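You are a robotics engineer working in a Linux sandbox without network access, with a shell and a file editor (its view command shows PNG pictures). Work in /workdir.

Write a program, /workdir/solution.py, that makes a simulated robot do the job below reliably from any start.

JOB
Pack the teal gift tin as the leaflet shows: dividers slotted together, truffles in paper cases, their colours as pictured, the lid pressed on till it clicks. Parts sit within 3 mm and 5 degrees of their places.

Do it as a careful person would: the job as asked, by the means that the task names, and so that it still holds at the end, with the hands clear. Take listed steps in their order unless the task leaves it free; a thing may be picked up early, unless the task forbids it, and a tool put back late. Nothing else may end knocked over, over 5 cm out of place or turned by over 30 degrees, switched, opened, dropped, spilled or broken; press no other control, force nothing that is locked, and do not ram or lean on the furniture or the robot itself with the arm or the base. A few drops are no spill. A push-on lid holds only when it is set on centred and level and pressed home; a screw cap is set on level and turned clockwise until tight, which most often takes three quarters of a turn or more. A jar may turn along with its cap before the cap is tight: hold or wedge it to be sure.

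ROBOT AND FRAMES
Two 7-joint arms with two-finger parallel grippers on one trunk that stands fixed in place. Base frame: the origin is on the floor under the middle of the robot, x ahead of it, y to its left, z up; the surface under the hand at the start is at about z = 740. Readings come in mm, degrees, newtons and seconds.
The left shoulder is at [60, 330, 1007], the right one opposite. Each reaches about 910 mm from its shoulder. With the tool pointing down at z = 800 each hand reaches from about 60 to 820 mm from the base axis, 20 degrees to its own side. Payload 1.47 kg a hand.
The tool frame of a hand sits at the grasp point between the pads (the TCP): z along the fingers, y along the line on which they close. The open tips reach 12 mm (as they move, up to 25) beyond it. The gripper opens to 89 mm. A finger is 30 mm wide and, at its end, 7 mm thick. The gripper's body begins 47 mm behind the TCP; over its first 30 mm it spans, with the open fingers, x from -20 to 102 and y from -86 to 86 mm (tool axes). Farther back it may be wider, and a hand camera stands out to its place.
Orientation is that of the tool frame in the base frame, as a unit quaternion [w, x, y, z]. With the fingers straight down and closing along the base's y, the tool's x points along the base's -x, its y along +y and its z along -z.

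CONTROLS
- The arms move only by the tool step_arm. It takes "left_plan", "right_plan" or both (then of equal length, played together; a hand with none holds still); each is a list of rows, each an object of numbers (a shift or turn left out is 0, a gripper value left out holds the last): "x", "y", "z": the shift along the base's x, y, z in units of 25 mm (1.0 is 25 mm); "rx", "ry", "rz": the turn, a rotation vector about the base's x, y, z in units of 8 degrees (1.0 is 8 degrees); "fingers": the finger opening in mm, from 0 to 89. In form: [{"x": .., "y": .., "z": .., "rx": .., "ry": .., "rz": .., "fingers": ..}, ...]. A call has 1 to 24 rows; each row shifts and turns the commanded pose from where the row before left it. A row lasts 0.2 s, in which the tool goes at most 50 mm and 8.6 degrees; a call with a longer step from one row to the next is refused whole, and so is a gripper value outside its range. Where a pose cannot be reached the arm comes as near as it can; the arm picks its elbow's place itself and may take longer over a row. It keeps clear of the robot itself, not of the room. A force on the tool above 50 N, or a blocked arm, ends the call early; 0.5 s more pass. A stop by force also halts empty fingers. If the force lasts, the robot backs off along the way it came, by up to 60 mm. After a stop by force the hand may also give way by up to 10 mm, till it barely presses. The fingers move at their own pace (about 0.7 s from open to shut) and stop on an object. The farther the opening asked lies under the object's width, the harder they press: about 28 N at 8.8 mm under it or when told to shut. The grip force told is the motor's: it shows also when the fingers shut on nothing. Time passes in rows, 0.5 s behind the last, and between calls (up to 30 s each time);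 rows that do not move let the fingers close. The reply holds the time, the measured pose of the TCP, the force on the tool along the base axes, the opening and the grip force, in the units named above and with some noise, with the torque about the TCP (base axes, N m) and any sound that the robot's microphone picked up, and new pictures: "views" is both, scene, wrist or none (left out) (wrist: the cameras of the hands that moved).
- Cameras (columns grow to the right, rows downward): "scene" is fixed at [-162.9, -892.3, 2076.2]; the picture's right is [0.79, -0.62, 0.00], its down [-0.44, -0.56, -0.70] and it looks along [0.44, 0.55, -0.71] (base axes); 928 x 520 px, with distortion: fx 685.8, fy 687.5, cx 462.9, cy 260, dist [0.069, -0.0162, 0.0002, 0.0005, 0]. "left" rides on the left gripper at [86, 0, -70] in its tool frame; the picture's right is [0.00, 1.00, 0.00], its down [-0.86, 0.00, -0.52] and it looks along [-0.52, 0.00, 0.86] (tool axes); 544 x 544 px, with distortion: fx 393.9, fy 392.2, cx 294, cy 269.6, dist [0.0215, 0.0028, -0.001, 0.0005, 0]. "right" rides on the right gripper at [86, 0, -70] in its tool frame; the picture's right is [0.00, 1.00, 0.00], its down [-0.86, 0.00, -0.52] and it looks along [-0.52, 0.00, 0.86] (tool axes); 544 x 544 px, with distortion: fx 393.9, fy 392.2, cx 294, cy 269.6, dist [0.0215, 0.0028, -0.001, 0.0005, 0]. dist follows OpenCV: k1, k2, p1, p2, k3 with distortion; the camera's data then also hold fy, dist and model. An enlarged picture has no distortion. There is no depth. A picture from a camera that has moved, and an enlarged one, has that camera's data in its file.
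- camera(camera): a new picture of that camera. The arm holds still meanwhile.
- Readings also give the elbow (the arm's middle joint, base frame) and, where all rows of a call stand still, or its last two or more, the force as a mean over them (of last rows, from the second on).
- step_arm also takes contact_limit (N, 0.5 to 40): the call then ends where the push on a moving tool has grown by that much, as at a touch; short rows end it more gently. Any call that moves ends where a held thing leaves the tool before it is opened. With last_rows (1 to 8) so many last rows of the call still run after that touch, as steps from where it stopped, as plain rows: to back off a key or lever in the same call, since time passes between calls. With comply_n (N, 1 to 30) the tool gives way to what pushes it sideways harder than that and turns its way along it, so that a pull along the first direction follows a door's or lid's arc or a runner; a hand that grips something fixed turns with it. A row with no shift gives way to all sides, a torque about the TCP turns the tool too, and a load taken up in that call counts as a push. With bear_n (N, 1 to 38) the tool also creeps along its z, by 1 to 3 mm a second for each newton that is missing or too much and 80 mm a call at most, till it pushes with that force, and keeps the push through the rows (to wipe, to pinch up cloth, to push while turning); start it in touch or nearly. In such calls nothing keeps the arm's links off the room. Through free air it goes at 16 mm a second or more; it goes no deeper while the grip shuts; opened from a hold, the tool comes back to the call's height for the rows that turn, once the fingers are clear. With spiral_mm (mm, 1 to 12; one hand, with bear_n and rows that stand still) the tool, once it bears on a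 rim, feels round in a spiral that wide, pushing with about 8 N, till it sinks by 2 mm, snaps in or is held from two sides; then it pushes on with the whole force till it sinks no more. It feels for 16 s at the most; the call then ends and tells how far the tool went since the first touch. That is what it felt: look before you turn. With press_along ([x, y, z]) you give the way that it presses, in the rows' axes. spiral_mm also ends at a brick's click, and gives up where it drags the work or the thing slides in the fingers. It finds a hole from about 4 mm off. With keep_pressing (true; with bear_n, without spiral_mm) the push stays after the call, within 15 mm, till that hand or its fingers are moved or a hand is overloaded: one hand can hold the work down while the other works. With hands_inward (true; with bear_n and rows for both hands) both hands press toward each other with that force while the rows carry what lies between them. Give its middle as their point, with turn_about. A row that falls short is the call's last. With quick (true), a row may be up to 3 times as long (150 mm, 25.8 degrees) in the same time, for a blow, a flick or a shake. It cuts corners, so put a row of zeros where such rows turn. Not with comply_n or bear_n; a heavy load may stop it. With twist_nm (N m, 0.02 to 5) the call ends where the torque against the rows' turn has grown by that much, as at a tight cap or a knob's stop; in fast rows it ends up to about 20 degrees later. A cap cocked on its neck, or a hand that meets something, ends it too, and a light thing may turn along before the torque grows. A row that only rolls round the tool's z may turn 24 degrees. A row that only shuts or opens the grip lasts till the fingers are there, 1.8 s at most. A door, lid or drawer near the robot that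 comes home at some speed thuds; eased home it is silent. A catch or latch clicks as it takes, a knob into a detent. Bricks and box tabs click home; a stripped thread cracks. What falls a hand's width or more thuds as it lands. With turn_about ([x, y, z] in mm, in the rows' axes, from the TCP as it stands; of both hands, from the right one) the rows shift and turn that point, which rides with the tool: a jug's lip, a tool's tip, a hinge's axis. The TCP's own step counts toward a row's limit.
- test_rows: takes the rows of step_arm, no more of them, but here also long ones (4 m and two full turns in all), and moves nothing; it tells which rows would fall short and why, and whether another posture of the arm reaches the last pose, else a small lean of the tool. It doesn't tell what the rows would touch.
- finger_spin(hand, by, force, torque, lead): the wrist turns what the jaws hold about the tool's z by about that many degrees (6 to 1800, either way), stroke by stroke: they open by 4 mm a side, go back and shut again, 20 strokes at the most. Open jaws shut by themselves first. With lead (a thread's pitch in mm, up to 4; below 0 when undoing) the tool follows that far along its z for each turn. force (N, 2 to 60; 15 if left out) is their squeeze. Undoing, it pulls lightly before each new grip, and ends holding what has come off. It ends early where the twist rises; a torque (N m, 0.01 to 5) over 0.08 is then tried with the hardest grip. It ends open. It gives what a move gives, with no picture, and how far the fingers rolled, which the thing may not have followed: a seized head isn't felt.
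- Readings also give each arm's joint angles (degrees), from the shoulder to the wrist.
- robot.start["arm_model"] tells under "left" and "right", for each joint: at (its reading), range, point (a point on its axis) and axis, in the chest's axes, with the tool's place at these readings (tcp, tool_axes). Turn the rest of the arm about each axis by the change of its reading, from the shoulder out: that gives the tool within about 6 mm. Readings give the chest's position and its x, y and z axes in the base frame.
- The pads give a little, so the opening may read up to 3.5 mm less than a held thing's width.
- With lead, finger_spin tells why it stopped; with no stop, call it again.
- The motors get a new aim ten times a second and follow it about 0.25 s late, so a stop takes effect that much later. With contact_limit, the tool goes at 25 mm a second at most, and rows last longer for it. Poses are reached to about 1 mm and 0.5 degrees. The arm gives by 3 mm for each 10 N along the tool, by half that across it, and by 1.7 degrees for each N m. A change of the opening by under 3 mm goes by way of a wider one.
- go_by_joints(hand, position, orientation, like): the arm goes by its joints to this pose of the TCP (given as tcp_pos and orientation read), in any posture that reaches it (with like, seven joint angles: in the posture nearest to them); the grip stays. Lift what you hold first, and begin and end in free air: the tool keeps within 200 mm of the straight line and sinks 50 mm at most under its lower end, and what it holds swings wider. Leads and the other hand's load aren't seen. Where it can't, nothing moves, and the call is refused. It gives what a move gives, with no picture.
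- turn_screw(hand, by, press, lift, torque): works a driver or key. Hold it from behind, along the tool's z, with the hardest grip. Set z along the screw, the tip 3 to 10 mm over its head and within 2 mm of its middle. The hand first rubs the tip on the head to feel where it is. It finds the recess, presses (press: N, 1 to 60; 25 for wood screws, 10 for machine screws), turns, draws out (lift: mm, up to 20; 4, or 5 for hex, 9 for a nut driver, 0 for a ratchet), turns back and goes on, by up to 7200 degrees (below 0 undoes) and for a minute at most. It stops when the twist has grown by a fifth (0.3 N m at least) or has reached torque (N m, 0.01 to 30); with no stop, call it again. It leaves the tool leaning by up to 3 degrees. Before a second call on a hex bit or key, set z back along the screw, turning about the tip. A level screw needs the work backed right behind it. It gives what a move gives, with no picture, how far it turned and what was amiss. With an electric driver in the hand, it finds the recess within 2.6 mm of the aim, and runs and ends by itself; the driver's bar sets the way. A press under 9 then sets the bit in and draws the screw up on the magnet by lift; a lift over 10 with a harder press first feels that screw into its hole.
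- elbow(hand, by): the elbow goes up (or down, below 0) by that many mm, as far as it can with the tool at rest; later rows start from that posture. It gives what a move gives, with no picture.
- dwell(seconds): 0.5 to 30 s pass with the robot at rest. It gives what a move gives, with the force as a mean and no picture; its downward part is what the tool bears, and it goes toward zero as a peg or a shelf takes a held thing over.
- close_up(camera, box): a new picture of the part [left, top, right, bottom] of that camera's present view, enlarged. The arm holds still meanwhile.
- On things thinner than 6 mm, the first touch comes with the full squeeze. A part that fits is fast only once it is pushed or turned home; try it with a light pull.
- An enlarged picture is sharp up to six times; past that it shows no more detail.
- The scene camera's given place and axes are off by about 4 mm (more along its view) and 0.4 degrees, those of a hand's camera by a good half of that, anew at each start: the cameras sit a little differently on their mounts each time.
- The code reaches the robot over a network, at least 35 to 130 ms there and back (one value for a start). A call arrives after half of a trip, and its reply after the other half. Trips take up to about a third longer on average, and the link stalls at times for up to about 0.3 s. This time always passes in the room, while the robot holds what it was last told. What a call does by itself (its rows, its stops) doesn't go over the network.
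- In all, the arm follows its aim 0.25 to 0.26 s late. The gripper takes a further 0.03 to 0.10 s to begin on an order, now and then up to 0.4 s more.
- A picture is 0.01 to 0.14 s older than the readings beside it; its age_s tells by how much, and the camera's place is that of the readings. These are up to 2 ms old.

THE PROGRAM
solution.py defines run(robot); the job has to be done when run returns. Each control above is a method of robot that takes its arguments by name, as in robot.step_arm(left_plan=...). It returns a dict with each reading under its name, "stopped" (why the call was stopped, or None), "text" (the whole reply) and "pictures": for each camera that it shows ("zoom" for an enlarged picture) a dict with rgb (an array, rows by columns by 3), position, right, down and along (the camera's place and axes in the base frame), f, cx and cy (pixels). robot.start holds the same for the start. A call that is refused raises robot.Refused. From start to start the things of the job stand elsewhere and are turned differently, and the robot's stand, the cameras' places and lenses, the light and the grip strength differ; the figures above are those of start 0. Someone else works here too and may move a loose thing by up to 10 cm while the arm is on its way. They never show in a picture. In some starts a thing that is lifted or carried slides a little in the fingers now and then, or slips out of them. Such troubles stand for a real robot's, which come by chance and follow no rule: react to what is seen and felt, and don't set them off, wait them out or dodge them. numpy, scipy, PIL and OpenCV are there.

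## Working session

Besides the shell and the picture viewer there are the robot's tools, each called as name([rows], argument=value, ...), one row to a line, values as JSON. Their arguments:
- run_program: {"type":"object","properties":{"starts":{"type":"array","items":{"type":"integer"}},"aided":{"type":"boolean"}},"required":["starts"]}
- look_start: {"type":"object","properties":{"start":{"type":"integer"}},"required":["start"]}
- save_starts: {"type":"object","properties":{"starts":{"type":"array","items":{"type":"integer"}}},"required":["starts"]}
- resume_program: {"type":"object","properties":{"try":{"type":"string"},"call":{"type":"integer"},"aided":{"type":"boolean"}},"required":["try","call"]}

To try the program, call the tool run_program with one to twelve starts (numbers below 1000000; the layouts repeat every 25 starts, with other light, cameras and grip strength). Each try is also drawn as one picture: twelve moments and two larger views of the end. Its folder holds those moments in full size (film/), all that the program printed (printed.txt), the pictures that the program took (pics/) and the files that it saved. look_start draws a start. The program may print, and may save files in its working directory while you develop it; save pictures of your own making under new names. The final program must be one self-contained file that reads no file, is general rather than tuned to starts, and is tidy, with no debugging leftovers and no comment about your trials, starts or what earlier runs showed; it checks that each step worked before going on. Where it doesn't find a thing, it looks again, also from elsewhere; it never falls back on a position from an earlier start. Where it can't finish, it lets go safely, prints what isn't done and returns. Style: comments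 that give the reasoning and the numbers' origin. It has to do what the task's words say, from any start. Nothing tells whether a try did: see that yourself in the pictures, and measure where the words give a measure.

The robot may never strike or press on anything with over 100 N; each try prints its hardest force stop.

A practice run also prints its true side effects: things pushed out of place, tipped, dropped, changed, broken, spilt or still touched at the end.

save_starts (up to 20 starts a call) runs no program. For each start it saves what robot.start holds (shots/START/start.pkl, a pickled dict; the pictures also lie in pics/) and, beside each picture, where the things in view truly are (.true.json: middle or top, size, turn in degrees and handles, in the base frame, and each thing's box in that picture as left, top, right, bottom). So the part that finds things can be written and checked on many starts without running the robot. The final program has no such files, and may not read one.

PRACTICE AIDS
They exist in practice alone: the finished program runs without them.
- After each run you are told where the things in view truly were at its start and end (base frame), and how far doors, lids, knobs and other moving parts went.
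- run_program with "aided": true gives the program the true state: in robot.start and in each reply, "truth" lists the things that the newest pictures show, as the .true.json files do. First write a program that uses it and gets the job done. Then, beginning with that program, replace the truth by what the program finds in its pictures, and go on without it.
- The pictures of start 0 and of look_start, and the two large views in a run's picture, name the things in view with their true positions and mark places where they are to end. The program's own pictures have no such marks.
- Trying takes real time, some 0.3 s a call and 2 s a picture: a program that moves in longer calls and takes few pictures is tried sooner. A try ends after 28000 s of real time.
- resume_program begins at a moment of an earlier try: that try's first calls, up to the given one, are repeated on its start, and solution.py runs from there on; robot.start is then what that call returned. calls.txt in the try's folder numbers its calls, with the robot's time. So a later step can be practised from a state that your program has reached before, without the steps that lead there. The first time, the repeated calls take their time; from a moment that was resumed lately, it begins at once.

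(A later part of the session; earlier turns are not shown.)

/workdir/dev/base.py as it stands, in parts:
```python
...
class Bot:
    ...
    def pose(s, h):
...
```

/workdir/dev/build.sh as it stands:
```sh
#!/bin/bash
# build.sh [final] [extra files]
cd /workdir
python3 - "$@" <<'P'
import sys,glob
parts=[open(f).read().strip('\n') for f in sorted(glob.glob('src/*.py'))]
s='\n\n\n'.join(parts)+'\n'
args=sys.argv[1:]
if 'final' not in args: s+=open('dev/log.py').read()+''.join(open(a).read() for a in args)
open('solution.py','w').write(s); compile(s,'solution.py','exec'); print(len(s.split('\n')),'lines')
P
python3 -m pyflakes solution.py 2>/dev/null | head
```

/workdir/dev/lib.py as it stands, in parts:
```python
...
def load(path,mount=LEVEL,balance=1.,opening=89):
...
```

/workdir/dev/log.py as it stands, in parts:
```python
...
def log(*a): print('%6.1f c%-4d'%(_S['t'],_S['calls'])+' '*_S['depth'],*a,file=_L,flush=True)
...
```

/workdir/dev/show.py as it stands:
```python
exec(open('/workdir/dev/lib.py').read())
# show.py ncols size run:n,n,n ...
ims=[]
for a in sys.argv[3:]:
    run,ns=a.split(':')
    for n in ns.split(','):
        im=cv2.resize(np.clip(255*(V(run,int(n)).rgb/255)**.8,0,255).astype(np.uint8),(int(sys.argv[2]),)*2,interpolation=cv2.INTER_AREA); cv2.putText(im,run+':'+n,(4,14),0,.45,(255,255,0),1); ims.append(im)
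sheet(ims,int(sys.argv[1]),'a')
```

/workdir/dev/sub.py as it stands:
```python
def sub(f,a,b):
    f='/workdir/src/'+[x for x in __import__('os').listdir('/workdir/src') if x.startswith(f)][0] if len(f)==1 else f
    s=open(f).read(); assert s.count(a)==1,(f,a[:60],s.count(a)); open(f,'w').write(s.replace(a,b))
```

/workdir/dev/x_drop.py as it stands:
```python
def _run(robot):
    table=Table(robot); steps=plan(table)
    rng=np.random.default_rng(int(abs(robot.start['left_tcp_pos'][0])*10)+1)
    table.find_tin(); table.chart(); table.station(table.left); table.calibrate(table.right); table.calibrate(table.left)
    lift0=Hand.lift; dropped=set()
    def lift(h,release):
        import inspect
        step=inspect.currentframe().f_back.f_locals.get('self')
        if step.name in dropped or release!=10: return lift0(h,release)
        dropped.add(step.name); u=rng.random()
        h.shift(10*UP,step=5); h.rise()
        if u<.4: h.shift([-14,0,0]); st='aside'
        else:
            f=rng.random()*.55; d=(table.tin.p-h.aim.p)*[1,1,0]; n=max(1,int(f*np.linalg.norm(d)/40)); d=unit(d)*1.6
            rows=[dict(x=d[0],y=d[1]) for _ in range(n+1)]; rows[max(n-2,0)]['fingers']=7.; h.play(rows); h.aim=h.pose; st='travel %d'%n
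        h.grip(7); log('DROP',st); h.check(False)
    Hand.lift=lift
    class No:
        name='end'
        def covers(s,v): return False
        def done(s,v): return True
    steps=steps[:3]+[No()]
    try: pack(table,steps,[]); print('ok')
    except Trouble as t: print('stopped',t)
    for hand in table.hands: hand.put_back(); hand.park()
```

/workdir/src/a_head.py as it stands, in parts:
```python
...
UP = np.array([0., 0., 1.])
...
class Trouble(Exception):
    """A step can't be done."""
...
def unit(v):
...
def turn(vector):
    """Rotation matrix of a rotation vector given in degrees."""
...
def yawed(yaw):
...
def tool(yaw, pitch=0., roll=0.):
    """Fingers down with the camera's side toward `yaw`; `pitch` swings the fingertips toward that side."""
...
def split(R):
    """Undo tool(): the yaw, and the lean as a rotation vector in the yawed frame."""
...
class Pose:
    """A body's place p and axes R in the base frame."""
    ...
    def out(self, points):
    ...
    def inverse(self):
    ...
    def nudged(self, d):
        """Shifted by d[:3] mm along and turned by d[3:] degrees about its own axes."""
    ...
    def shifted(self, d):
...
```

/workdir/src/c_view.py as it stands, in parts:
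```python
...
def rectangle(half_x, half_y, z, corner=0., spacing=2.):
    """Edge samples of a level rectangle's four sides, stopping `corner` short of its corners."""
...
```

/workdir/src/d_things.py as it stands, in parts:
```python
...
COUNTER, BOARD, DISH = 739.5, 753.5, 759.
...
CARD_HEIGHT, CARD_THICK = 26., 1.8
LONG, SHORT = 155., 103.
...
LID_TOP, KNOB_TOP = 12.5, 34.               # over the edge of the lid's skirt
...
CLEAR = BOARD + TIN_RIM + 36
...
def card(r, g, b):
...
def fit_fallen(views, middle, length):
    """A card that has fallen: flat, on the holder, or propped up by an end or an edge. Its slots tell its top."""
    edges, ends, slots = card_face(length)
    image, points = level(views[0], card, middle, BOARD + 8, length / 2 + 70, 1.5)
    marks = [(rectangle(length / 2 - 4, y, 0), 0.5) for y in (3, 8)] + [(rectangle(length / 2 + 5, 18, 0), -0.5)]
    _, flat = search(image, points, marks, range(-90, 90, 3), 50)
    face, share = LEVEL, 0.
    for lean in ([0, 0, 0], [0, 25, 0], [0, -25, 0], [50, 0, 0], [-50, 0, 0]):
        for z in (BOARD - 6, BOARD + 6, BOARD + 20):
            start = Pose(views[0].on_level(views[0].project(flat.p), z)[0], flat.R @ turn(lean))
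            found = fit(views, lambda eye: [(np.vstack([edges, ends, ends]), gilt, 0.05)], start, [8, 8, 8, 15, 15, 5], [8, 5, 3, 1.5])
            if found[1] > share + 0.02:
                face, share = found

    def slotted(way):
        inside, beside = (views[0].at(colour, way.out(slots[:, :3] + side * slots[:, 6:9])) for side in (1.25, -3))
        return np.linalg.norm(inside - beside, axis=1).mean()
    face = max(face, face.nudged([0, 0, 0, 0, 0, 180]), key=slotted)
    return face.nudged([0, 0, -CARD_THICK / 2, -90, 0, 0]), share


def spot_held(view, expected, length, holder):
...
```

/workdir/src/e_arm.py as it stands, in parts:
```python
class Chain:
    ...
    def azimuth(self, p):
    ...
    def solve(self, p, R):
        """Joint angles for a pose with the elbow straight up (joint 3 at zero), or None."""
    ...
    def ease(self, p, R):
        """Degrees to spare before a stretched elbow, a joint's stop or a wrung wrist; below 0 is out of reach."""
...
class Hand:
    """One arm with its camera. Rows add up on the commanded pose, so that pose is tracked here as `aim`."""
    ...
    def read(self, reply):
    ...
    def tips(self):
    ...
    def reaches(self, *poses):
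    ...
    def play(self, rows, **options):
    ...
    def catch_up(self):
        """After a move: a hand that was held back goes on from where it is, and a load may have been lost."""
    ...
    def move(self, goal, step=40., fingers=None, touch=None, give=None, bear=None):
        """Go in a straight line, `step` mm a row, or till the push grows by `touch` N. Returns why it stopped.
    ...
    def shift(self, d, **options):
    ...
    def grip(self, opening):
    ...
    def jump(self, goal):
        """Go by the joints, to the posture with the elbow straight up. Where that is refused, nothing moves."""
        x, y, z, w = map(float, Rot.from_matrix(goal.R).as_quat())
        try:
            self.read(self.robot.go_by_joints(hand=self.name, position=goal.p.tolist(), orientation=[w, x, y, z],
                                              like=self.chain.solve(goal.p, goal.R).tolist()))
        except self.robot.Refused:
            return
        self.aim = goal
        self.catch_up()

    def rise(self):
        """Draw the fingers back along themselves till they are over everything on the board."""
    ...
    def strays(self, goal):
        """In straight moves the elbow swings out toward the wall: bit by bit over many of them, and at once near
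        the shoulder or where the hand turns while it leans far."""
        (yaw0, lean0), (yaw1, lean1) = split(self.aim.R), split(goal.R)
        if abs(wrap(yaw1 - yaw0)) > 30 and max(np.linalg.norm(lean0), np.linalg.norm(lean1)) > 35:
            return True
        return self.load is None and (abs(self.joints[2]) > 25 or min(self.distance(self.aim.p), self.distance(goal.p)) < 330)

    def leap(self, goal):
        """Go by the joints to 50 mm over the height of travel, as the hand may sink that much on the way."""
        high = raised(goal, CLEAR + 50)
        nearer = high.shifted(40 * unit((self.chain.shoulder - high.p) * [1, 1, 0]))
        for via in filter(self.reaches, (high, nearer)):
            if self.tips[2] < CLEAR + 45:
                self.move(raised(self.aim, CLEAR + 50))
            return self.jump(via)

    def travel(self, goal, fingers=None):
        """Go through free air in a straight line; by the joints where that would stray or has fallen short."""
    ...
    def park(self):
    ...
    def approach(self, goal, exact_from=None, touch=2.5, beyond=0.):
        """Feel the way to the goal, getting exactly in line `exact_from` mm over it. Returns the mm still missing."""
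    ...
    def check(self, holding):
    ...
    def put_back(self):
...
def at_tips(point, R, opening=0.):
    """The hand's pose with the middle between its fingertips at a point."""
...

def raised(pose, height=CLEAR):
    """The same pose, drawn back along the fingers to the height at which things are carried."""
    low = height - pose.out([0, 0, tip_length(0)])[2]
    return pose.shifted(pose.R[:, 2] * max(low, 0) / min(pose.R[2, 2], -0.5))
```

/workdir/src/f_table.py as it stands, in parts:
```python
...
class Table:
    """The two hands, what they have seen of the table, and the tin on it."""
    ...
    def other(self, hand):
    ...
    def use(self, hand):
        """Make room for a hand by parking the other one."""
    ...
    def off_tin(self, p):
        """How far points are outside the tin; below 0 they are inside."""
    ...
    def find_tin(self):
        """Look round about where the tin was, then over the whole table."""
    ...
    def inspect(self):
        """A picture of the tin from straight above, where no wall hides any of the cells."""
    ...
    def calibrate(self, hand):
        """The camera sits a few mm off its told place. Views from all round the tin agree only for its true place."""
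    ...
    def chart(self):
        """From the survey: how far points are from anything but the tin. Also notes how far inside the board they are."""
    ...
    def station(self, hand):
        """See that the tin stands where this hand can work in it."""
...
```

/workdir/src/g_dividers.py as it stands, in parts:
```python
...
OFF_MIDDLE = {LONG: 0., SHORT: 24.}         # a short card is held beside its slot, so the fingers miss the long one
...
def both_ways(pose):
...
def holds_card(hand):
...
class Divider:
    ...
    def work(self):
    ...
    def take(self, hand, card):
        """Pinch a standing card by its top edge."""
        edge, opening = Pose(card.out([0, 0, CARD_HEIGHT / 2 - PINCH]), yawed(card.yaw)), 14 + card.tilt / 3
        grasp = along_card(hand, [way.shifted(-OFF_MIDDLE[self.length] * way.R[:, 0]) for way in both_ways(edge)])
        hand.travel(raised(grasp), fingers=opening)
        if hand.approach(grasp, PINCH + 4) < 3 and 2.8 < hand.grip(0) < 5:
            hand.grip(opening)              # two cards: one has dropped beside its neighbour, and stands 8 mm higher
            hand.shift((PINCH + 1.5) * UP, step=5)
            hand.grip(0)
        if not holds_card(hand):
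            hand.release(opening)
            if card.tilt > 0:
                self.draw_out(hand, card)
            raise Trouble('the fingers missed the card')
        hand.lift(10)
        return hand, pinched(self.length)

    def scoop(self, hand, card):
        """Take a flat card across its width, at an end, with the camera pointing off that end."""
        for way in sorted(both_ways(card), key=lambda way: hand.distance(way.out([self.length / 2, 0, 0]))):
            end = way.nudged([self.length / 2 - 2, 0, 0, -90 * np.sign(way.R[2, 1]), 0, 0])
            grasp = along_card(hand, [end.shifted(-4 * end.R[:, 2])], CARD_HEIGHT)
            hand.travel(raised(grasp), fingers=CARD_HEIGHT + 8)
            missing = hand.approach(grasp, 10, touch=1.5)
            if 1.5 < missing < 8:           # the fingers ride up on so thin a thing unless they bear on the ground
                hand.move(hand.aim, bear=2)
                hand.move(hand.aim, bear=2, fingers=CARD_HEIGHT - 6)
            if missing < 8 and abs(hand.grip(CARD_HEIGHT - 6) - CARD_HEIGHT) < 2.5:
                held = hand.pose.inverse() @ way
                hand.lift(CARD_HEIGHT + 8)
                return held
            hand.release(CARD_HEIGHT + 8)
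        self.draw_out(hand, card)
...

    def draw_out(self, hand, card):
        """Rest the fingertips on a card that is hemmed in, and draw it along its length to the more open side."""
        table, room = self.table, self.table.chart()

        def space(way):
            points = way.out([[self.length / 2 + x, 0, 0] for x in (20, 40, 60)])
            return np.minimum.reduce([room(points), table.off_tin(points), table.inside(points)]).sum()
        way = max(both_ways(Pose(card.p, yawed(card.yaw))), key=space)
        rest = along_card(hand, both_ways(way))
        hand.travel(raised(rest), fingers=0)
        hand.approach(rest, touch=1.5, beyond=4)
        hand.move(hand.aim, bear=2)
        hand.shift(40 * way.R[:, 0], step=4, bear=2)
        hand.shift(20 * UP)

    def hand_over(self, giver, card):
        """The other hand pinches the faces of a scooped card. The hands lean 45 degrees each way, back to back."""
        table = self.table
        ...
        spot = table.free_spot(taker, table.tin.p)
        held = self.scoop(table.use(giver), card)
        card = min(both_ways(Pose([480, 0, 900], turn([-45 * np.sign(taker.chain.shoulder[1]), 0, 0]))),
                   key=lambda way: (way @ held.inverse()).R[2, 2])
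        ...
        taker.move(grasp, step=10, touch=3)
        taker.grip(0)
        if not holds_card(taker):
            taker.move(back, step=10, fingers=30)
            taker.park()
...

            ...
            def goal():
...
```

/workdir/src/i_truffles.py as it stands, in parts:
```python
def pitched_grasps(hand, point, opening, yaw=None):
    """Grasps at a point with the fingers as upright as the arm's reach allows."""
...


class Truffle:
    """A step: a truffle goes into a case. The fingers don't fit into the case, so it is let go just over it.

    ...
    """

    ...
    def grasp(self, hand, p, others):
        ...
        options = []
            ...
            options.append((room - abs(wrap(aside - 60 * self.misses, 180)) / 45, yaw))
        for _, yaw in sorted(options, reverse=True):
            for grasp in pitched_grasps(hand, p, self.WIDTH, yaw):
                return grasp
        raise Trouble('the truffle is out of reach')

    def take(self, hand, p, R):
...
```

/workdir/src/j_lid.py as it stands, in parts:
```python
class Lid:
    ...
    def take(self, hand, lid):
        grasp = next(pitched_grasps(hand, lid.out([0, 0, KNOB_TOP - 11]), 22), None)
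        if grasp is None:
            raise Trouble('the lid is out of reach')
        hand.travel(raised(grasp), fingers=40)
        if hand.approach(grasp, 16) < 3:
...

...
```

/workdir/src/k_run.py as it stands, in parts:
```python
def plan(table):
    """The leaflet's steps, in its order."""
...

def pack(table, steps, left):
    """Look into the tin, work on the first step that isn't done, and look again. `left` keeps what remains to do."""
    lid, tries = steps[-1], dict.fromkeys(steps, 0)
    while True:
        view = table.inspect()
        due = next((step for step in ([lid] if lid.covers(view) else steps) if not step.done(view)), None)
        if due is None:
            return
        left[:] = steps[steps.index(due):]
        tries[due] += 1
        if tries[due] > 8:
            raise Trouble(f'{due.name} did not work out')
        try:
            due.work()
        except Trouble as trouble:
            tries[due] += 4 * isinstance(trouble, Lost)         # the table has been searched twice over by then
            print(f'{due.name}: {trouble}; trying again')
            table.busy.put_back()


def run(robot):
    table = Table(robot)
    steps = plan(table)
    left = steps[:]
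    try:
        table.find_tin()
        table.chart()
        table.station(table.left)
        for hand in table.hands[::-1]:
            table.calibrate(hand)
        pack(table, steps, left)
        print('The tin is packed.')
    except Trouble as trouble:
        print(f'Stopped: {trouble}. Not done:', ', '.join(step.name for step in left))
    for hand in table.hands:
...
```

```bash
cd /workdir; for s in 9 8 18; do echo == $s; awk '/> hand_over the second/{p=1} p' runs/036_start$s/log.txt | grep -E 'fit_fallen|approach|grip left 20|draw_out|scoop the' | head -17 | cut -c8-150 | sed 's/= approach left//; s/the second short divider left//'; done
```

```text
== 9
c209   > scoop  <625.7,169.8,753.5 y90.7 t89.9>
c218     <625.0,219.3,774.5 y90.7 t0.1> 10 -> 8.23 err [0.1 0.1]
c223     <626.2,120.3,774.3 y-89.3 t0.1> 10 -> 10.49 err [0.8 0.1]
c225    > draw_out  <625.7,169.8,753.5 y90.7 t89.9>
c230      <625.7,169.8,777.8 y90.7 t0.0> -> 2.40 err [ 0.  -0.1]
c242  = fit_fallen (v050 v051) (<627.5,189.0,754.2 y90.8 t89.7> 0.98) TRUE short divider [627.0, 189.0, 755.0] y-89.0 t90
c245   > scoop  <627.5,189.0,754.2 y90.8 t89.7>
c255     <627.0,238.2,775.7 y90.8 t0.9> 10 -> 7.08 err [-0.7  0.3]
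c258    = grip left 20.00 -> 19.50 0.1N
c263     <628.3,139.2,774.3 y-89.2 t0.9> 10 -> 10.68 err [0.6 0.7]
c265    > draw_out  <627.5,189.0,754.2 y90.8 t89.7>
c270      <627.5,189.0,778.4 y90.8 t0.0> -> 1.57 err [ 0.3 -0. ]
c282  = fit_fallen (v054 v055) (<629.7,204.1,753.9 y91.0 t89.9> 0.98) TRUE short divider [629.0, 204.0, 755.0] y-89.0 t90
c285   > scoop  <629.7,204.1,753.9 y91.0 t89.9>
c295     <628.8,253.4,775.1 y91.0 t0.5> 10 -> 7.76 err [-0.1  0.3]
c298    = grip left 20.00 -> 19.90 0.4N
c303     <630.6,154.4,774.3 y-89.0 t0.5> 10 -> 9.85 err [0.2 0.6]
== 8
c210   > scoop  <698.4,228.6,753.6 y89.8 t88.1>
c215     <699.3,277.9,774.9 y89.8 t2.0> 10 -> 4.79 err [ 0.7 -0.1]
c218    = grip left 20.00 -> 19.40 0.2N
c223     <698.9,178.9,774.0 y-90.2 t2.0> 10 -> 28.13 err [0.1 0.8]
c225    > draw_out  <698.4,228.6,753.6 y89.8 t88.1>
c230      <698.4,228.6,777.9 y89.8 t0.0> -> 7.44 err [0.4 0.2]
c242  = fit_fallen (v045 v046) (<711.1,234.6,761.5 y-92.0 t57.8> 0.98) TRUE short divider [710.0, 234.0, 762.0] y-92.0 t55
c245   > scoop  <711.1,234.6,761.5 y-92.0 t57.8>
c255     <701.7,284.5,779.0 y88.0 t32.2> 10 -> 7.87 err [ 0.7 -0.3]
c258    = grip left 20.00 -> 19.80 0.0N
c269     <698.3,185.5,779.2 y-92.0 t32.2> 10 -> 7.88 err [0.5 0.2]
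c272    = grip left 20.00 -> 19.50 0.0N
c274    > draw_out  <711.1,234.6,761.5 y-92.0 t57.8>
c279      <711.1,234.6,785.7 y88.0 t0.0> -> 4.47 err [-0.2  0. ]
c291  = fit_fallen (v049 v050) (<718.3,240.7,761.7 y-93.9 t56.8> 0.98) TRUE short divider [718.0, 240.0, 762.0] y-94.0 t54
c294   > scoop  <718.3,240.7,761.7 y-93.9 t56.8>
c304     <709.5,290.9,778.7 y86.1 t35.2> 10 -> 8.61 err [ 0.3 -0.3]
== 18
c220     <580.6,130.3,812.1 y-101.3 t0.1> -> -0.52 err [-0.   0.3]
c230   > scoop  <646.1,310.5,754.2 y89.4 t89.5>
c233     <646.8,359.9,775.3 y89.4 t0.5> 10 -> 15.55 err [-0.4 -0.3]
c238     <645.8,260.9,774.8 y-90.6 t0.5> 10 -> 18.07 err [ 1.7 -0.5]
c240    > draw_out  <646.1,310.5,754.2 y89.4 t89.5>
c245      <646.1,310.5,778.4 y89.4 t0.0> -> 1.96 err [ 0.3 -0.1]
c257  = fit_fallen (v050 v051) (<648.4,330.1,753.5 y89.8 t89.3> 0.93) TRUE short divider [648.0, 330.0, 755.0] y-90.0 t90
c260   > scoop  <648.4,330.1,753.5 y89.8 t89.3>
c270     <648.5,280.5,774.2 y-90.2 t0.7> 10 -> 4.59 err [0.6 0.8]
c273    = grip left 20.00 -> 19.50 0.2N
c278     <648.9,379.5,774.6 y89.8 t0.7> 10 -> 16.14 err [-1.2  1. ]
c280    > draw_out  <648.4,330.1,753.5 y89.8 t89.3>
c285      <648.4,330.1,777.8 y89.8 t0.0> -> 2.51 err [-0.   0.6]
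c297  = fit_fallen (v054 v055) (<650.9,346.0,754.5 y91.4 t89.2> 0.93) TRUE short divider [651.0, 346.0, 755.0] y-89.0 t90
c300   > scoop  <650.9,346.0,754.5 y91.4 t89.2>
c308     <651.8,296.0,774.0 y-88.6 t1.7> 10 -> 5.45 err [ 1.1 -0.1]
c311    = grip left 20.00 -> 19.70 0.2N
```

```bash
cd /workdir; for f in $(grep -l "SLIP" runs/*/log.txt); do echo $f; grep -B3 -m2 "SLIP" $f | cut -c1-140; done | head -60; rm -f v/a.png;  python3 dev/show.py 4 400 036_start9:50,51 036_start18:54,55
```

```text
runs/022_start1/log.txt
 976.8 c710  > take the lid right <792.1,-55.6,753.5 y-89.4 t0.0>
 984.6 c714   = approach right <786.1,-57.9,800.6 y20.6 t15.0> 16 -> -0.81 err [-0.3 -1. ]
 985.6 c715   = grip right 0 -> 21.90 28.1N
 987.5 c717   * SLIP at [328.5, 421.7, 979.4] [786.3, -58.9, 813.4]
runs/022_start3/log.txt
 834.0 c547   = grip right 28.00 -> 30.90 8.7N
 836.2 c549  = take -> (right [-0.1  0.  27. ]) 
 836.2 c549  > put truffle 6 (pistachio) right [-0.1  0.  27. ]
 837.8 c550   * SLIP at [331.6, 421.5, 981.1] [480.3, -141.0, 857.9]
runs/024_start14/log.txt
 367.5 c278  = grip right 46 -> 46.10 0.0N
 370.1 c281  RES G pis 31.7 3.7 7.8 6.0 25.5 0.6 93
 384.3 c291  = grip right 28 -> 30.30 4.6N
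 385.6 c292  * SLIP at [329.8, 420.2, 980.2] [651.7, -330.8, 813.3]
runs/024_start3/log.txt
 561.5 c420  = grip right 46 -> 45.50 0.0N
 564.1 c423  RES G coc 31.8 3.8 10.9 16.5 33.1 1.9 119
 575.7 c431  = grip right 28 -> 27.50 5.1N
 577.2 c432  * SLIP at [329.9, 420.0, 980.5] [665.3, -172.5, 814.6]
runs/024_start6/log.txt
 154.8 c118  = grip right 30.70 -> 30.90 0.5N
 155.8 c119  = grip right 36.50 -> 37.10 0.6N
 158.5 c122  RES C pis 31.3 -26.5 0.5 40.0 -1.3 2.2 67
 167.1 c128  * SLIP at [330.0, 419.8, 979.9] [711.2, -274.6, 793.3]
runs/025_start19/log.txt
 586.5 c496  = grip right 28.50 -> 30.90 5.8N
 587.5 c497  = grip right 35 -> 35.10 0.1N
 589.3 c498  = grip right 30.30 -> 45.50 0.3N
 590.1 c499  * SLIP at [330.1, 420.0, 979.9] [664.2, -125.7, 800.9]
runs/025_start23/log.txt
 629.1 c555  HELD [0.  1.  0.5] 0 30.3 29.7
 629.9 c556  = grip right 36 -> 36.20 0.0N
 632.6 c559  RES J coc 30.3 1.0 0.8 2.6 -29.4 3.2 0 93
 640.1 c563  * SLIP at [329.9, 420.0, 980.1] [662.1, -224.0, 799.9]
runs/025_start9/log.txt
 301.3 c251  RES H coc 31.6 1.0 1.6 0.0 0.0 0.4 0 0
 306.8 c255  = grip right 28.50 -> 31.30 6.5N
 307.8 c256  = grip right 35 -> 34.70 0.0N
 309.8 c257  * SLIP at [330.1, 419.7, 980.2] [603.3, -166.7, 799.2]
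runs/026_start10/log.txt
 166.7 c136  RES P dar 32.0 1.0 1.3 0.0 0.0 -1.0 0 0
 177.0 c144  = grip right 28.50 -> 31.90 7.1N
 177.8 c145  = grip right 35 -> 35.00 0.1N
 180.1 c146  * SLIP at [330.1, 420.1, 979.8] [664.2, -165.8, 796.1]
--
 456.7 c383  RES P coc 37.6 1.0 2.6 0.0 0.0 -0.3 0 0
 462.2 c387  = grip right 28.50 -> 31.60 6.2N
 463.5 c388  = grip right 35 -> 34.70 0.0N
 465.4 c389  * SLIP at [330.1, 420.1, 979.8] [605.3, -283.2, 798.4]
runs/026_start13/log.txt
  73.5 c56   RES M dar 31.7 1.0 1.6 0.0 0.0 -0.3 0 0
  80.4 c61   = grip right 28.50 -> 32.00 7.7N
  81.3 c62   = grip right 35 -> 35.30 0.0N
  83.3 c63   * SLIP at [330.3, 420.1, 980.3] [663.3, -167.1, 794.7]
--
 130.5 c100  = grip right 28.50 -> 31.90 7.2N
 131.9 c101  = grip right 35 -> 35.10 0.0N
 132.7 c102  = grip right 30.90 -> 31.70 6.2N
 134.9 c103  * SLIP at [330.3, 420.1, 980.3] [663.6, -167.0, 824.6]
```

View /workdir/v/a.png

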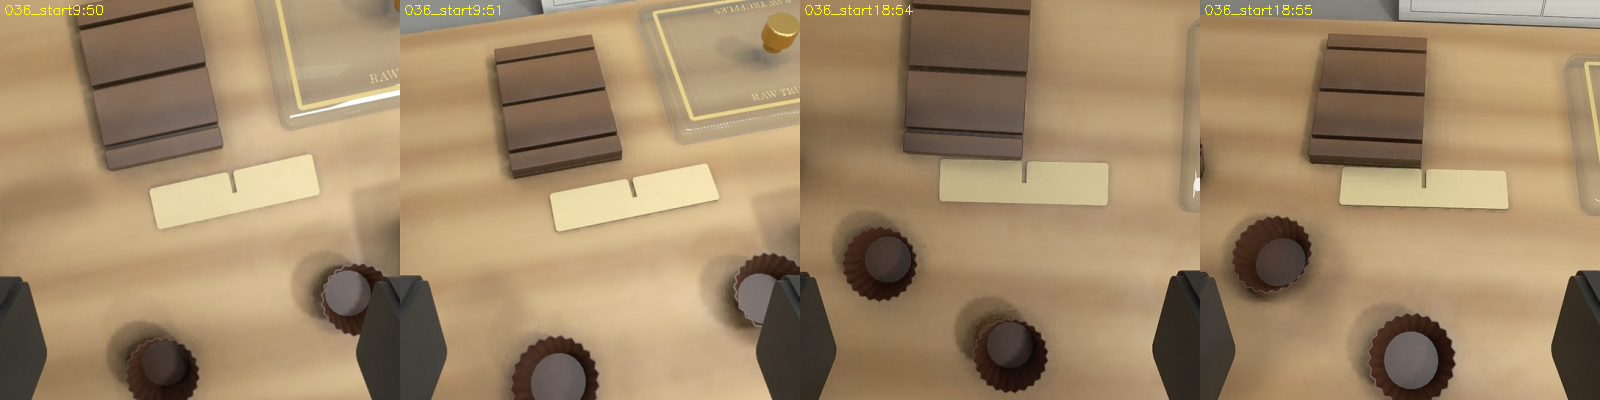

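```bash
cd /workdir; cat > /tmp/e.py <<'E'
exec(open('dev/sub.py').read())
s=open('src/g_dividers.py').read()
a=s[s.index('    def draw_out('):s.index('    def hand_over(')]
sub('g',a,'''    def draw_out(self, hand, card):
        """Rest the fingertips on a card that is hemmed in, and draw it toward open ground; off the holder, lengthwise."""
        table, room = self.table, self.table.chart()
        outline = Pose(card.p, yawed(card.yaw)).out(rectangle(self.length / 2, 35, 0, spacing=8.)[:, :3])

        def space(yaw):
            points = outline + 40 * yawed(yaw)[:, 0]
            return np.minimum.reduce([room(points), table.off_tin(points), table.inside(points)]).clip(max=15).sum()
        yaw = max(card.yaw + np.arange(0, 360, 45 if card.p[2] < BOARD + 10 else 180), key=space)
        rest = pitched(hand, card.p + 10 * yawed(yaw)[:, 0], 0, hand.outward(card.p, (yaw, yaw + 180))[:1])
        hand.travel(raised(rest), fingers=0)
        hand.approach(rest, touch=1.5, beyond=4)
        hand.move(hand.aim, bear=4)
        hand.shift(40 * yawed(yaw)[:, 0], step=4, bear=4)
        hand.shift(20 * UP)

''')
sub('g','''                hand.move(hand.aim, bear=2)
                hand.move(hand.aim, bear=2, fingers=CARD_HEIGHT - 6)''','''                hand.move(hand.aim, bear=4)
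                hand.move(hand.aim, bear=4, fingers=CARD_HEIGHT - 6)''')
sub('d','''    face = max(face, face.nudged([0, 0, 0, 0, 0, 180]), key=slotted)
''','''    face = max(face, face.nudged([0, 0, 0, 0, 0, 180]), key=slotted)
    if face.tilt < 5:
        face.R = yawed(face.yaw)
''')
s=open('src/i_truffles.py').read()
a=s[s.index('def pitched_grasps('):s.index('class Truffle')]
sub('i',a,'')
sub('e','''def raised(''','''def pitched(hand, point, opening, yaws):
    """A grasp at a point, at the first of these yaws that the arm reaches, with the fingers as upright as can be."""
    outward = hand.chain.azimuth(point)
    for yaw in yaws:
        for pitch in range(0, 42, 3):
            grasp = at_tips(point, tool(outward, pitch) @ turn([0, 0, outward - yaw]), opening)
            if hand.reaches(grasp, raised(grasp), grasp.shifted(20 * UP)):
                return grasp
    raise Trouble('it is out of reach')


def raised(''')
sub('i','''        for _, yaw in sorted(options, reverse=True):
            for grasp in pitched_grasps(hand, p, self.WIDTH, yaw):
                return grasp
        raise Trouble('the truffle is out of reach')
''','''        return pitched(hand, p, self.WIDTH, [yaw for _, yaw in sorted(options, reverse=True)])
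''')
sub('j','''        grasp = next(pitched_grasps(hand, lid.out([0, 0, KNOB_TOP - 11]), 22), None)
        if grasp is None:
            raise Trouble('the lid is out of reach')
''','''        grasp = pitched(hand, lid.out([0, 0, KNOB_TOP - 11]), 22, [hand.chain.azimuth(lid.p)])
''')
sub('k','''    for hand in table.hands:
        hand.put_back()
        hand.park()
''','''    for hand in (table.busy, table.other(table.busy)):
        for act in (hand.put_back, hand.park):
            try:
                act()
            except Trouble as trouble:
                print(f'Clearing the {hand.name} hand: {trouble}')
''')
E
python3 /tmp/e.py; dev/build.sh dev/x_drop.py
```

```text
1965 lines
```

run_program(starts=[9,8,18], aided=true)

```text
start 9: the program ran to its end; ended at 573 s after 300 calls; force stops 0; side effects: none; picture: runs/037_start9/film.png
truly, at the start (base frame, mm): gift tin middle [539.0, 10.0, 776.0], turned -90.0 degrees; long divider middle [745.0, 225.0, 771.0], turned -90.0 degrees; short divider middle [673.0, 225.0, 771.0], turned -90.0 degrees; short divider middle [709.0, 225.0, 771.0], turned -90.0 degrees; paper case middle [552.0, 133.0, 763.0], turned -169.0 degrees; dark truffle middle [664.0, -167.0, 774.0], turned -90.0 degrees; paper case middle [440.0, 94.0, 763.0], turned -71.0 degrees; coconut truffle middle [604.0, -167.0, 774.0], turned -40.0 degrees; paper case middle [533.0, 252.0, 763.0], turned -62.0 degrees; pistachio truffle middle [664.0, -283.0, 774.0], turned 10.0 degrees; paper case middle [454.0, 319.0, 763.0], turned -116.0 degrees; pistachio truffle middle [604.0, -225.0, 774.0], turned 60.0 degrees; paper case middle [453.0, 190.0, 763.0], turned -32.0 degrees; coconut truffle middle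 [604.0, -283.0, 774.0], turned 110.0 degrees; paper case middle [637.0, 360.0, 763.0], turned -4.0 degrees; dark truffle middle [664.0, -225.0, 774.0], turned 160.0 degrees
truly, at the end (base frame, mm): gift tin middle [540.0, 10.0, 776.0], turned -90.0 degrees; long divider middle [540.0, 10.0, 773.0], turned -90.0 degrees; short divider middle [540.0, 36.0, 773.0], turned 0.0 degrees; short divider middle [540.0, -16.0, 773.0], turned -178.0 degrees; paper case middle [552.0, 133.0, 763.0], turned -169.0 degrees; paper case middle [440.0, 94.0, 763.0], turned -71.0 degrees; paper case middle [533.0, 252.0, 763.0], turned -62.0 degrees; pistachio truffle middle [664.0, -283.0, 774.0], turned 10.0 degrees; paper case middle [454.0, 319.0, 763.0], turned -116.0 degrees; paper case middle [453.0, 190.0, 763.0], turned -32.0 degrees; paper case middle [637.0, 360.0, 763.0], turned -4.0 degrees; dark truffle middle [664.0, -225.0, 774.0], turned 160.0 degrees; clear lid middle [699.0, 10.0, 771.0], turned -90.0 degrees; shallow dish middle [634.0, -225.0, 764.0], turned -90.0 degrees
the long divider: it slipped out of the fingers; trying again
the first short divider: it slipped out of the fingers; trying again
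the first short divider: the fingers missed the card; trying again
the second short divider: it slipped out of the fingers; trying again
ok
t=573 calls=300 pics=51

start 8: the program ran to its end; ended at 205 s after 104 calls; force stops 0; side effects: none; picture: runs/037_start8/film.png
truly, at the start (base frame, mm): gift tin middle [589.0, 10.0, 776.0], turned -90.0 degrees; long divider middle [795.0, 225.0, 771.0], turned -90.0 degrees; short divider middle [723.0, 225.0, 771.0], turned -90.0 degrees; short divider middle [759.0, 225.0, 771.0], turned -90.0 degrees; paper case middle [527.0, 261.0, 763.0], turned -64.0 degrees; dark truffle middle [714.0, -167.0, 774.0], turned -90.0 degrees; paper case middle [862.0, 308.0, 756.0], turned 42.0 degrees; coconut truffle middle [654.0, -167.0, 774.0], turned -40.0 degrees; paper case middle [493.0, 136.0, 763.0], turned 92.0 degrees; pistachio truffle middle [714.0, -283.0, 774.0], turned 10.0 degrees; paper case middle [602.0, 376.0, 763.0], turned 77.0 degrees; pistachio truffle middle [654.0, -225.0, 774.0], turned 60.0 degrees; paper case middle [606.0, 241.0, 763.0], turned 103.0 degrees; coconut truffle middle [654.0, -283.0, 774.0], turned 110.0 degrees; paper case middle [497.0, 342.0, 763.0], turned -84.0 degrees; dark truffle middle [714.0, -225.0, 774.0], turned 160.0 degrees
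truly, at the end (base frame, mm): gift tin middle [589.0, 10.0, 776.0], turned -90.0 degrees; long divider middle [532.0, 108.0, 755.0], turned 37.0 degrees; short divider middle [725.0, 226.0, 771.0], turned -90.0 degrees; short divider middle [761.0, 226.0, 771.0], turned -90.0 degrees; paper case middle [527.0, 261.0, 763.0], turned -64.0 degrees; dark truffle middle [714.0, -167.0, 774.0], turned -90.0 degrees; paper case middle [862.0, 308.0, 756.0], turned 42.0 degrees; coconut truffle middle [654.0, -167.0, 774.0], turned -40.0 degrees; paper case middle [493.0, 136.0, 763.0], turned 92.0 degrees; pistachio truffle middle [714.0, -283.0, 774.0], turned 10.0 degrees; paper case middle [602.0, 376.0, 763.0], turned 77.0 degrees; pistachio truffle middle [654.0, -225.0, 774.0], turned 60.0 degrees; paper case middle [606.0, 241.0, 763.0], turned 103.0 degrees; coconut truffle middle [654.0, -283.0, 774.0], turned 110.0 degrees; paper case middle [497.0, 342.0, 763.0], turned -84.0 degrees; dark truffle middle [714.0, -225.0, 774.0], turned 160.0 degrees
the long divider: it slipped out of the fingers; trying again
the long divider: the hand-over failed; trying again
stopped it slipped out of the fingers
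t=205 calls=104 pics=24

start 18: the program ran to its end; ended at 491 s after 260 calls; force stops 0; side effects: none; picture: runs/037_start18/film.png
truly, at the start (base frame, mm): gift tin middle [528.0, 141.0, 776.0], turned -101.0 degrees; long divider middle [741.0, 383.0, 771.0], turned -90.0 degrees; short divider middle [669.0, 382.0, 771.0], turned -90.0 degrees; short divider middle [705.0, 383.0, 771.0], turned -90.0 degrees; paper case middle [599.0, 426.0, 763.0], turned 17.0 degrees; dark truffle middle [661.0, -10.0, 774.0], turned -90.0 degrees; paper case middle [447.0, 494.0, 763.0], turned 47.0 degrees; coconut truffle middle [601.0, -10.0, 774.0], turned -40.0 degrees; paper case middle [512.0, 493.0, 763.0], turned 3.0 degrees; pistachio truffle middle [662.0, -126.0, 774.0], turned 10.0 degrees; paper case middle [655.0, 499.0, 763.0], turned 97.0 degrees; pistachio truffle middle [602.0, -68.0, 774.0], turned 60.0 degrees; paper case middle [613.0, 307.0, 763.0], turned -48.0 degrees; coconut truffle middle [602.0, -126.0, 774.0], turned 110.0 degrees; paper case middle [446.0, 382.0, 763.0], turned 137.0 degrees; dark truffle middle [662.0, -68.0, 774.0], turned 160.0 degrees
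truly, at the end (base frame, mm): gift tin middle [513.0, 125.0, 776.0], turned -101.0 degrees; long divider middle [514.0, 125.0, 773.0], turned -101.0 degrees; short divider middle [519.0, 150.0, 773.0], turned -11.0 degrees; short divider middle [509.0, 99.0, 773.0], turned 169.0 degrees; paper case middle [599.0, 426.0, 763.0], turned 17.0 degrees; dark truffle middle [661.0, -10.0, 774.0], turned -90.0 degrees; paper case middle [447.0, 494.0, 763.0], turned 47.0 degrees; coconut truffle middle [601.0, -10.0, 774.0], turned -40.0 degrees; paper case middle [512.0, 493.0, 763.0], turned 3.0 degrees; pistachio truffle middle [662.0, -126.0, 774.0], turned 10.0 degrees; paper case middle [655.0, 499.0, 763.0], turned 97.0 degrees; pistachio truffle middle [602.0, -68.0, 774.0], turned 60.0 degrees; paper case middle [613.0, 307.0, 763.0], turned -48.0 degrees; coconut truffle middle [602.0, -126.0, 774.0], turned 110.0 degrees; paper case middle [446.0, 382.0, 763.0], turned 137.0 degrees; dark truffle middle [662.0, -68.0, 774.0], turned 160.0 degrees
the long divider: it slipped out of the fingers; trying again
the first short divider: it slipped out of the fingers; trying again
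ok
t=490 calls=260 pics=50
```

```bash
cd /workdir; awk '/DROP/{p=1} p' runs/037_start8/log.txt | grep -vE 'inspect|done' | cut -c8-250; awk '/DROP/{p=1} p' runs/037_start9/log.txt | grep -A12 'DROP' | sed -n 14,30p | cut -c8-180
```

```text
c70    DROP travel 1
c71    = grip left 0 -> 0.00 22.2N
c71   ! take Slip('it slipped out of the fingers')
c75   = spot_standing v022 (<724.9,240.6,771.0 y-90.6 t0.0> 0.67) TRUE short divider [725.0, 226.0, 771.0] y-90.0 t0
c79   = fit_fallen (v023 v024) (<775.4,220.7,769.7 y89.4 t76.4> 0.86) TRUE long divider [775.0, 220.0, 767.0] y-90.0 t90
c79   > hand_over the long divider left <775.4,220.7,769.7 y89.4 t76.4>
c82    = free_spot  right [589.3  10.7 753.4] -> [ 544.  -136.   753.5] 
c82    > scoop the long divider left <775.4,220.7,769.7 y89.4 t76.4>
c86     = approach left <775.1,296.1,791.1 y89.4 t0.5> 10 -> 0.11 err [0.  0.3]
c87     = grip left 20.00 -> 25.60 16.3N
c89    = scoop -> <-74.8,1.3,21.4 y-0.2 t75.8> 
c91    * ELBOW left [218.3, 497.4, 1197.0] [-59.8, 50.8, 97.4, 138.3, -43.9, 37.1, -114.5]
c96    = grip right 0 -> 3.50 25.1N
c99   ! hand_over Trouble('the hand-over failed')
c100  * SLIP at [470.3, 58.5, 908.2] [329.7, -420.1, 979.9]
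c100  * stopped in row 8 (left hand): the held thing left the tool; the commanded pose is now the measured one ['heard: thud']
c101  = grip left 16.10 -> 16.20 0.1N
c102  = grip left 0 -> 0.00 22.8N

c132   DROP travel 3
c133   = grip left 0 -> 0.00 22.8N
c133  ! take Slip('it slipped out of the fingers')
c135  = inspect  -> v031 TRUE tin [539.0, 10.0, 776.0] y-90.0 (est-true [0.6 0.6]); l[ 0  1 19] y0 t0
c135  = done the first short divider v031 False None
c137  = spot_standing v032 (<663.5,190.4,771.0 y-87.4 t0.0> 0.91) TRUE short divider [671.0, 192.0, 777.0] y-88.0 t35
c137  > take the first short divider left <663.5,190.4,771.0 y-87.4 t0.0>
c141   = approach left <662.4,214.4,799.3 y-87.4 t0.0> 13.00 -> 3.94 err [ 0.4 -0.2]
c142   = grip left 14.00 -> 13.50 0.1N
c143   > draw_out the first short divider left <663.5,190.4,771.0 y-87.4 t0.0>
c146    = approach left <663.0,200.4,795.3 y-87.4 t0.0> -> 12.74 err [ 2.2 -0.9]
c149  ! take Trouble('the fingers missed the card')
c152  = inspect  -> v033 TRUE tin [539.0, 10.0, 776.0] y-90.0 (est-true [0.5 0.4]); l[ 0  1 19] y0 t0

c237   DROP travel 1
c238   = grip left 0 -> 0.00 22.2N
```

```bash
cd /workdir; cat > dev/t_x.py <<'E'
exec(open('/workdir/dev/lib.py').read())
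st=pickle.load(open('shots/0/start.pkl','rb'))
class R: start=st
L=Hand(R,'left'); Rr=Hand(R,'right')
for x,z,yaw in ((480,900,0),(420,900,0),(380,900,0),(540,900,0),(600,900,0),(480,870,0),(420,950,0),(540,950,0)):
  out=[]
  for giver,taker in ((L,Rr),):
    for n in (LONG,SHORT):
      for card in both_ways(Pose([x,0,z],yawed(yaw)@turn([-45*np.sign(taker.chain.shoulder[1]),0,0]))):
        ends=[card.nudged([n/2-2,0,0,s,0,0]) for s in (90,-90)]; end=max(ends,key=lambda e:e.R[2,2])
        g=end@at_tips(-4*UP,tool(0),26); t=card@at_tips(np.array([-OFF_MIDDLE[n],0,4]),tool(180))
        out.append([int(h.chain.ease(P.p,P.R)) for h,P in ((giver,g),(giver,g.nudged([0,0,-100,0,0,0])),(taker,t),(taker,t.nudged([0,0,-100,0,0,0])))])
        q=giver.chain.solve(g.p,g.R)
  print(x,z,yaw,out,q)
E
python3 dev/t_x.py; grep -h ELBOW runs/03[4-7]*/log.txt | cut -c8-120 | sort -k6 | head -30
```

```text
480 900 0 [[19, 27, 9, 4], [10, 2, 16, 26], [18, 26, 9, 3], [10, 3, 17, 26]] [ 28.34  -1.19   0.   136.7   67.63  42.29 156.43]
420 900 0 [[16, 25, 9, 2], [7, -1, 12, 25], [14, 25, 9, 1], [9, 0, 14, 25]] [ 33.9  -10.73   0.   147.09  70.96  38.38 157.31]
380 900 0 [[13, 25, 9, 0], [5, -6, 10, 25], [12, 24, 8, -1], [7, -3, 12, 25]] [ 38.72 -17.36   0.   153.6   72.89  35.25 159.23]
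540 900 0 [[23, 29, 7, 3], [10, 4, 19, 27], [22, 28, 8, 4], [9, 4, 21, 28]] [ 24.14   8.05   0.   125.44  64.05  45.85 157.31]
600 900 0 [[27, 31, 4, 1], [8, 4, 23, 29], [25, 30, 5, 2], [7, 3, 24, 29]] [ 20.83  17.29   0.   113.07  60.38  49.49 159.49]
480 870 0 [[17, 25, 12, 8], [5, 7, 12, 23], [15, 24, 10, 8], [7, 8, 14, 24]] [ 28.78   2.75   0.   136.98  72.32  40.57 150.6 ]
420 950 0 [[21, 29, 0, -3], [-3, -8, 19, 29], [20, 29, 0, -4], [-1, -6, 20, 29]] [ 32.75 -17.09   0.   145.47  61.94  42.36 168.09]
540 950 0 [[27, 31, 1, -1], [2, -2, 24, 30], [25, 30, 1, -1], [2, -1, 25, 30]] [ 23.43   3.13   0.   123.68  58.5   49.55 164.88]
c157   * ELBOW left [155.5, 445.9, 1263.7] [110.1, -31.0, -76.5, 146.7, 27.4, 18.3, -175.2]
c91    * ELBOW left [218.3, 497.4, 1197.0] [-59.8, 50.8, 97.4, 138.3, -43.9, 37.1, -114.5]
c163   * ELBOW left [95.1, 519.1, 1233.6] [85.8, -44.3, -62.1, 147.0, 3.5, 35.4, -157.7]
c387   * ELBOW left [234.3, 532.7, 1139.8] [-60.7, 63.0, 90.9, 138.6, -50.0, 30.1, -119.1]
```

```bash
cd /workdir; grep -B3 -A1 ELBOW runs/03[4-6]*/log.txt | cut -d/ -f2- | sed 's/log.txt//' | cut -c1-170
```

```text
034_start8/- 275.5 c152    = grip left 20.00 -> 26.10 22.0N
034_start8/- 278.7 c154   = scoop -> <-75.7,-0.3,21.1 y0.0 t89.8> 
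034_start8/- 280.1 c155   * REFUSED go_by_joints it found no way there; nothing moved
034_start8/: 289.3 c157   * ELBOW left [155.5, 445.9, 1263.7] [110.1, -31.0, -76.5, 146.7, 27.4, 18.3, -175.2]
034_start8/- 299.3 c161   = grip right 0 -> 1.80 24.2N
034_start8/- 300.7 c162   = grip left 40.00 -> 40.00 0.2N
034_start8/: 302.7 c163   * ELBOW left [95.1, 519.1, 1233.6] [85.8, -44.3, -62.1, 147.0, 3.5, 35.4, -157.7]
034_start8/- 307.4 c165  = hand_over -> (right <0.0,0.0,28.3 y180.0 t0.0>) 
--
036_start1/- 736.6 c382    = grip left 20.00 -> 26.30 16.4N
036_start1/- 739.7 c384   = scoop -> <-49.5,-0.8,22.0 y0.4 t88.1> 
036_start1/- 741.1 c385   * REFUSED go_by_joints it found no way there; nothing moved
036_start1/: 751.0 c387   * ELBOW left [234.3, 532.7, 1139.8] [-60.7, 63.0, 90.9, 138.6, -50.0, 30.1, -119.1]
036_start1/- 751.0 c387   * REFUSED go_by_joints it found no way there; nothing moved
```

```bash
cd /workdir; cat > /tmp/e.py <<'E'
exec(open('dev/sub.py').read())
sub('e','''        nearer = high.shifted(40 * unit((self.chain.shoulder - high.p) * [1, 1, 0]))
        for via in filter(self.reaches, (high, nearer)):
            if self.tips[2] < CLEAR + 45:
                self.move(raised(self.aim, CLEAR + 50))
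            return self.jump(via)
''','''        nearer = high.shifted(40 * unit((self.chain.shoulder - high.p) * [1, 1, 0]))
        for via in filter(self.reaches, (high, nearer, Pose(nearer.p, tool(split(goal.R)[0])))):
            if self.tips[2] < CLEAR + 45:
                self.move(raised(self.aim, CLEAR + 50))
            if self.jump(via):
                break
''')
sub('e','''        except self.robot.Refused:
            return
        self.aim = goal
        self.catch_up()
''','''        except self.robot.Refused:
            return False
        self.aim = goal
        self.catch_up()
        return True
''')
sub('e',"np.linalg.norm(lean1)) > 35:","np.linalg.norm(lean1)) > 33:")
sub('g',"Pose([480, 0, 900], turn","Pose([520, 0, 875], turn")
sub('g','''        taker.grip(0)
        if not holds_card(taker):
''','''        if not 0.8 < taker.grip(0) < 6:     # till the giver lets go, the card may sit askew between the pads
''')
sub('g',"        held = self.scoop(table.use(giver), card)\n","        held = self.scoop(table.use(giver), card)\n")
sub('g','''                held = hand.pose.inverse() @ way
                hand.lift(CARD_HEIGHT + 8)
                return held
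''','''                held = hand.pose.inverse() @ way @ Pose([0, 0, 0], np.eye(3))
                hand.lift(CARD_HEIGHT + 8)
                return held
''')
sub('g'," @ Pose([0, 0, 0], np.eye(3))\n                hand.lift","\n                hand.lift")
s=open('src/k_run.py').read()
a=s[s.index('def pack('):s.index('    for hand in (table.busy')]
sub('k',a,'''def pack(table, steps, left):
    """Look into the tin, work on the first step that isn't done, and look again. `left` keeps what remains to do."""
    lid, tries = steps[-1], dict.fromkeys(steps, 0)
    while tries[left[0]] < 10:
        try:
            table.busy.put_back()
            view = table.inspect()
            due = next((step for step in ([lid] if lid.covers(view) else steps) if not step.done(view)), None)
            if due is None:
                return
            left[:] = steps[steps.index(due):]
            due.work()
        except Trouble as trouble:
            tries[left[0]] += 4 * isinstance(trouble, Lost)     # the table has been searched twice over by then
            print(f'{left[0].name}: {trouble}')
        tries[left[0]] += 1
    raise Trouble(f'{left[0].name} did not work out')


def run(robot):
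    table = Table(robot)
    steps = plan(table)
    left = steps[:]
    try:
        table.find_tin()
        table.chart()
        table.station(table.left)
        for hand in table.hands[::-1]:
            table.calibrate(hand)
        pack(table, steps, left)
        print('The tin is packed.')
    except Trouble as trouble:
        print(f'Stopped: {trouble}. Not done:', ', '.join(step.name for step in left))
''')
sub('dev/x_drop.py',"pack(table,steps,[])","pack(table,steps,steps[:])")
E
python3 /tmp/e.py
cat > dev/x_drop2.py <<'E'

# forced drops of cases, truffles and the lid in the real flow
_lift0=Hand.lift; _dropped=set(); _rng=[None]
def _lift(h,release):
    import inspect
    step=inspect.currentframe().f_back.f_locals.get('self')
    if _rng[0] is None: _rng[0]=np.random.default_rng(int(abs(h.robot.start['left_tcp_pos'][0])*10)+5)
    rng=_rng[0]; kind=type(step).__name__
    if step.name in _dropped or release==54 or kind=='Divider': return _lift0(h,release)
    _dropped.add(step.name)
    if rng.random()>{'Case':.4,'Truffle':.5,'Lid':1}[kind]: return _lift0(h,release)
    u=rng.random(); h.shift(10*UP,step=5); o=float({'Case':0,'Truffle':40,'Lid':34}[kind])
    if u<.35: z=rng.uniform(0,50); h.shift(z*UP,step=20); st='rise %.0f'%z
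    else:
        h.rise(); f=rng.random()*.8; d=(step.table.tin.p-h.aim.p)*[1,1,0]; n=max(1,int(f*(np.linalg.norm(d)-(60 if kind=='Truffle' else 0))/40)); d=unit(d)*1.6
        rows=[dict(x=d[0],y=d[1]) for _ in range(n+1)]; rows[max(n-2,0)]['fingers']=o; h.play(rows); h.aim=h.pose; st='travel %d'%n
    h.grip(o); log('DROP',step.name,st); print('DROP',st,end=' '); h.check(False)
Hand.lift=_lift
E
dev/build.sh dev/x_drop2.py
```

```text
1957 lines
```

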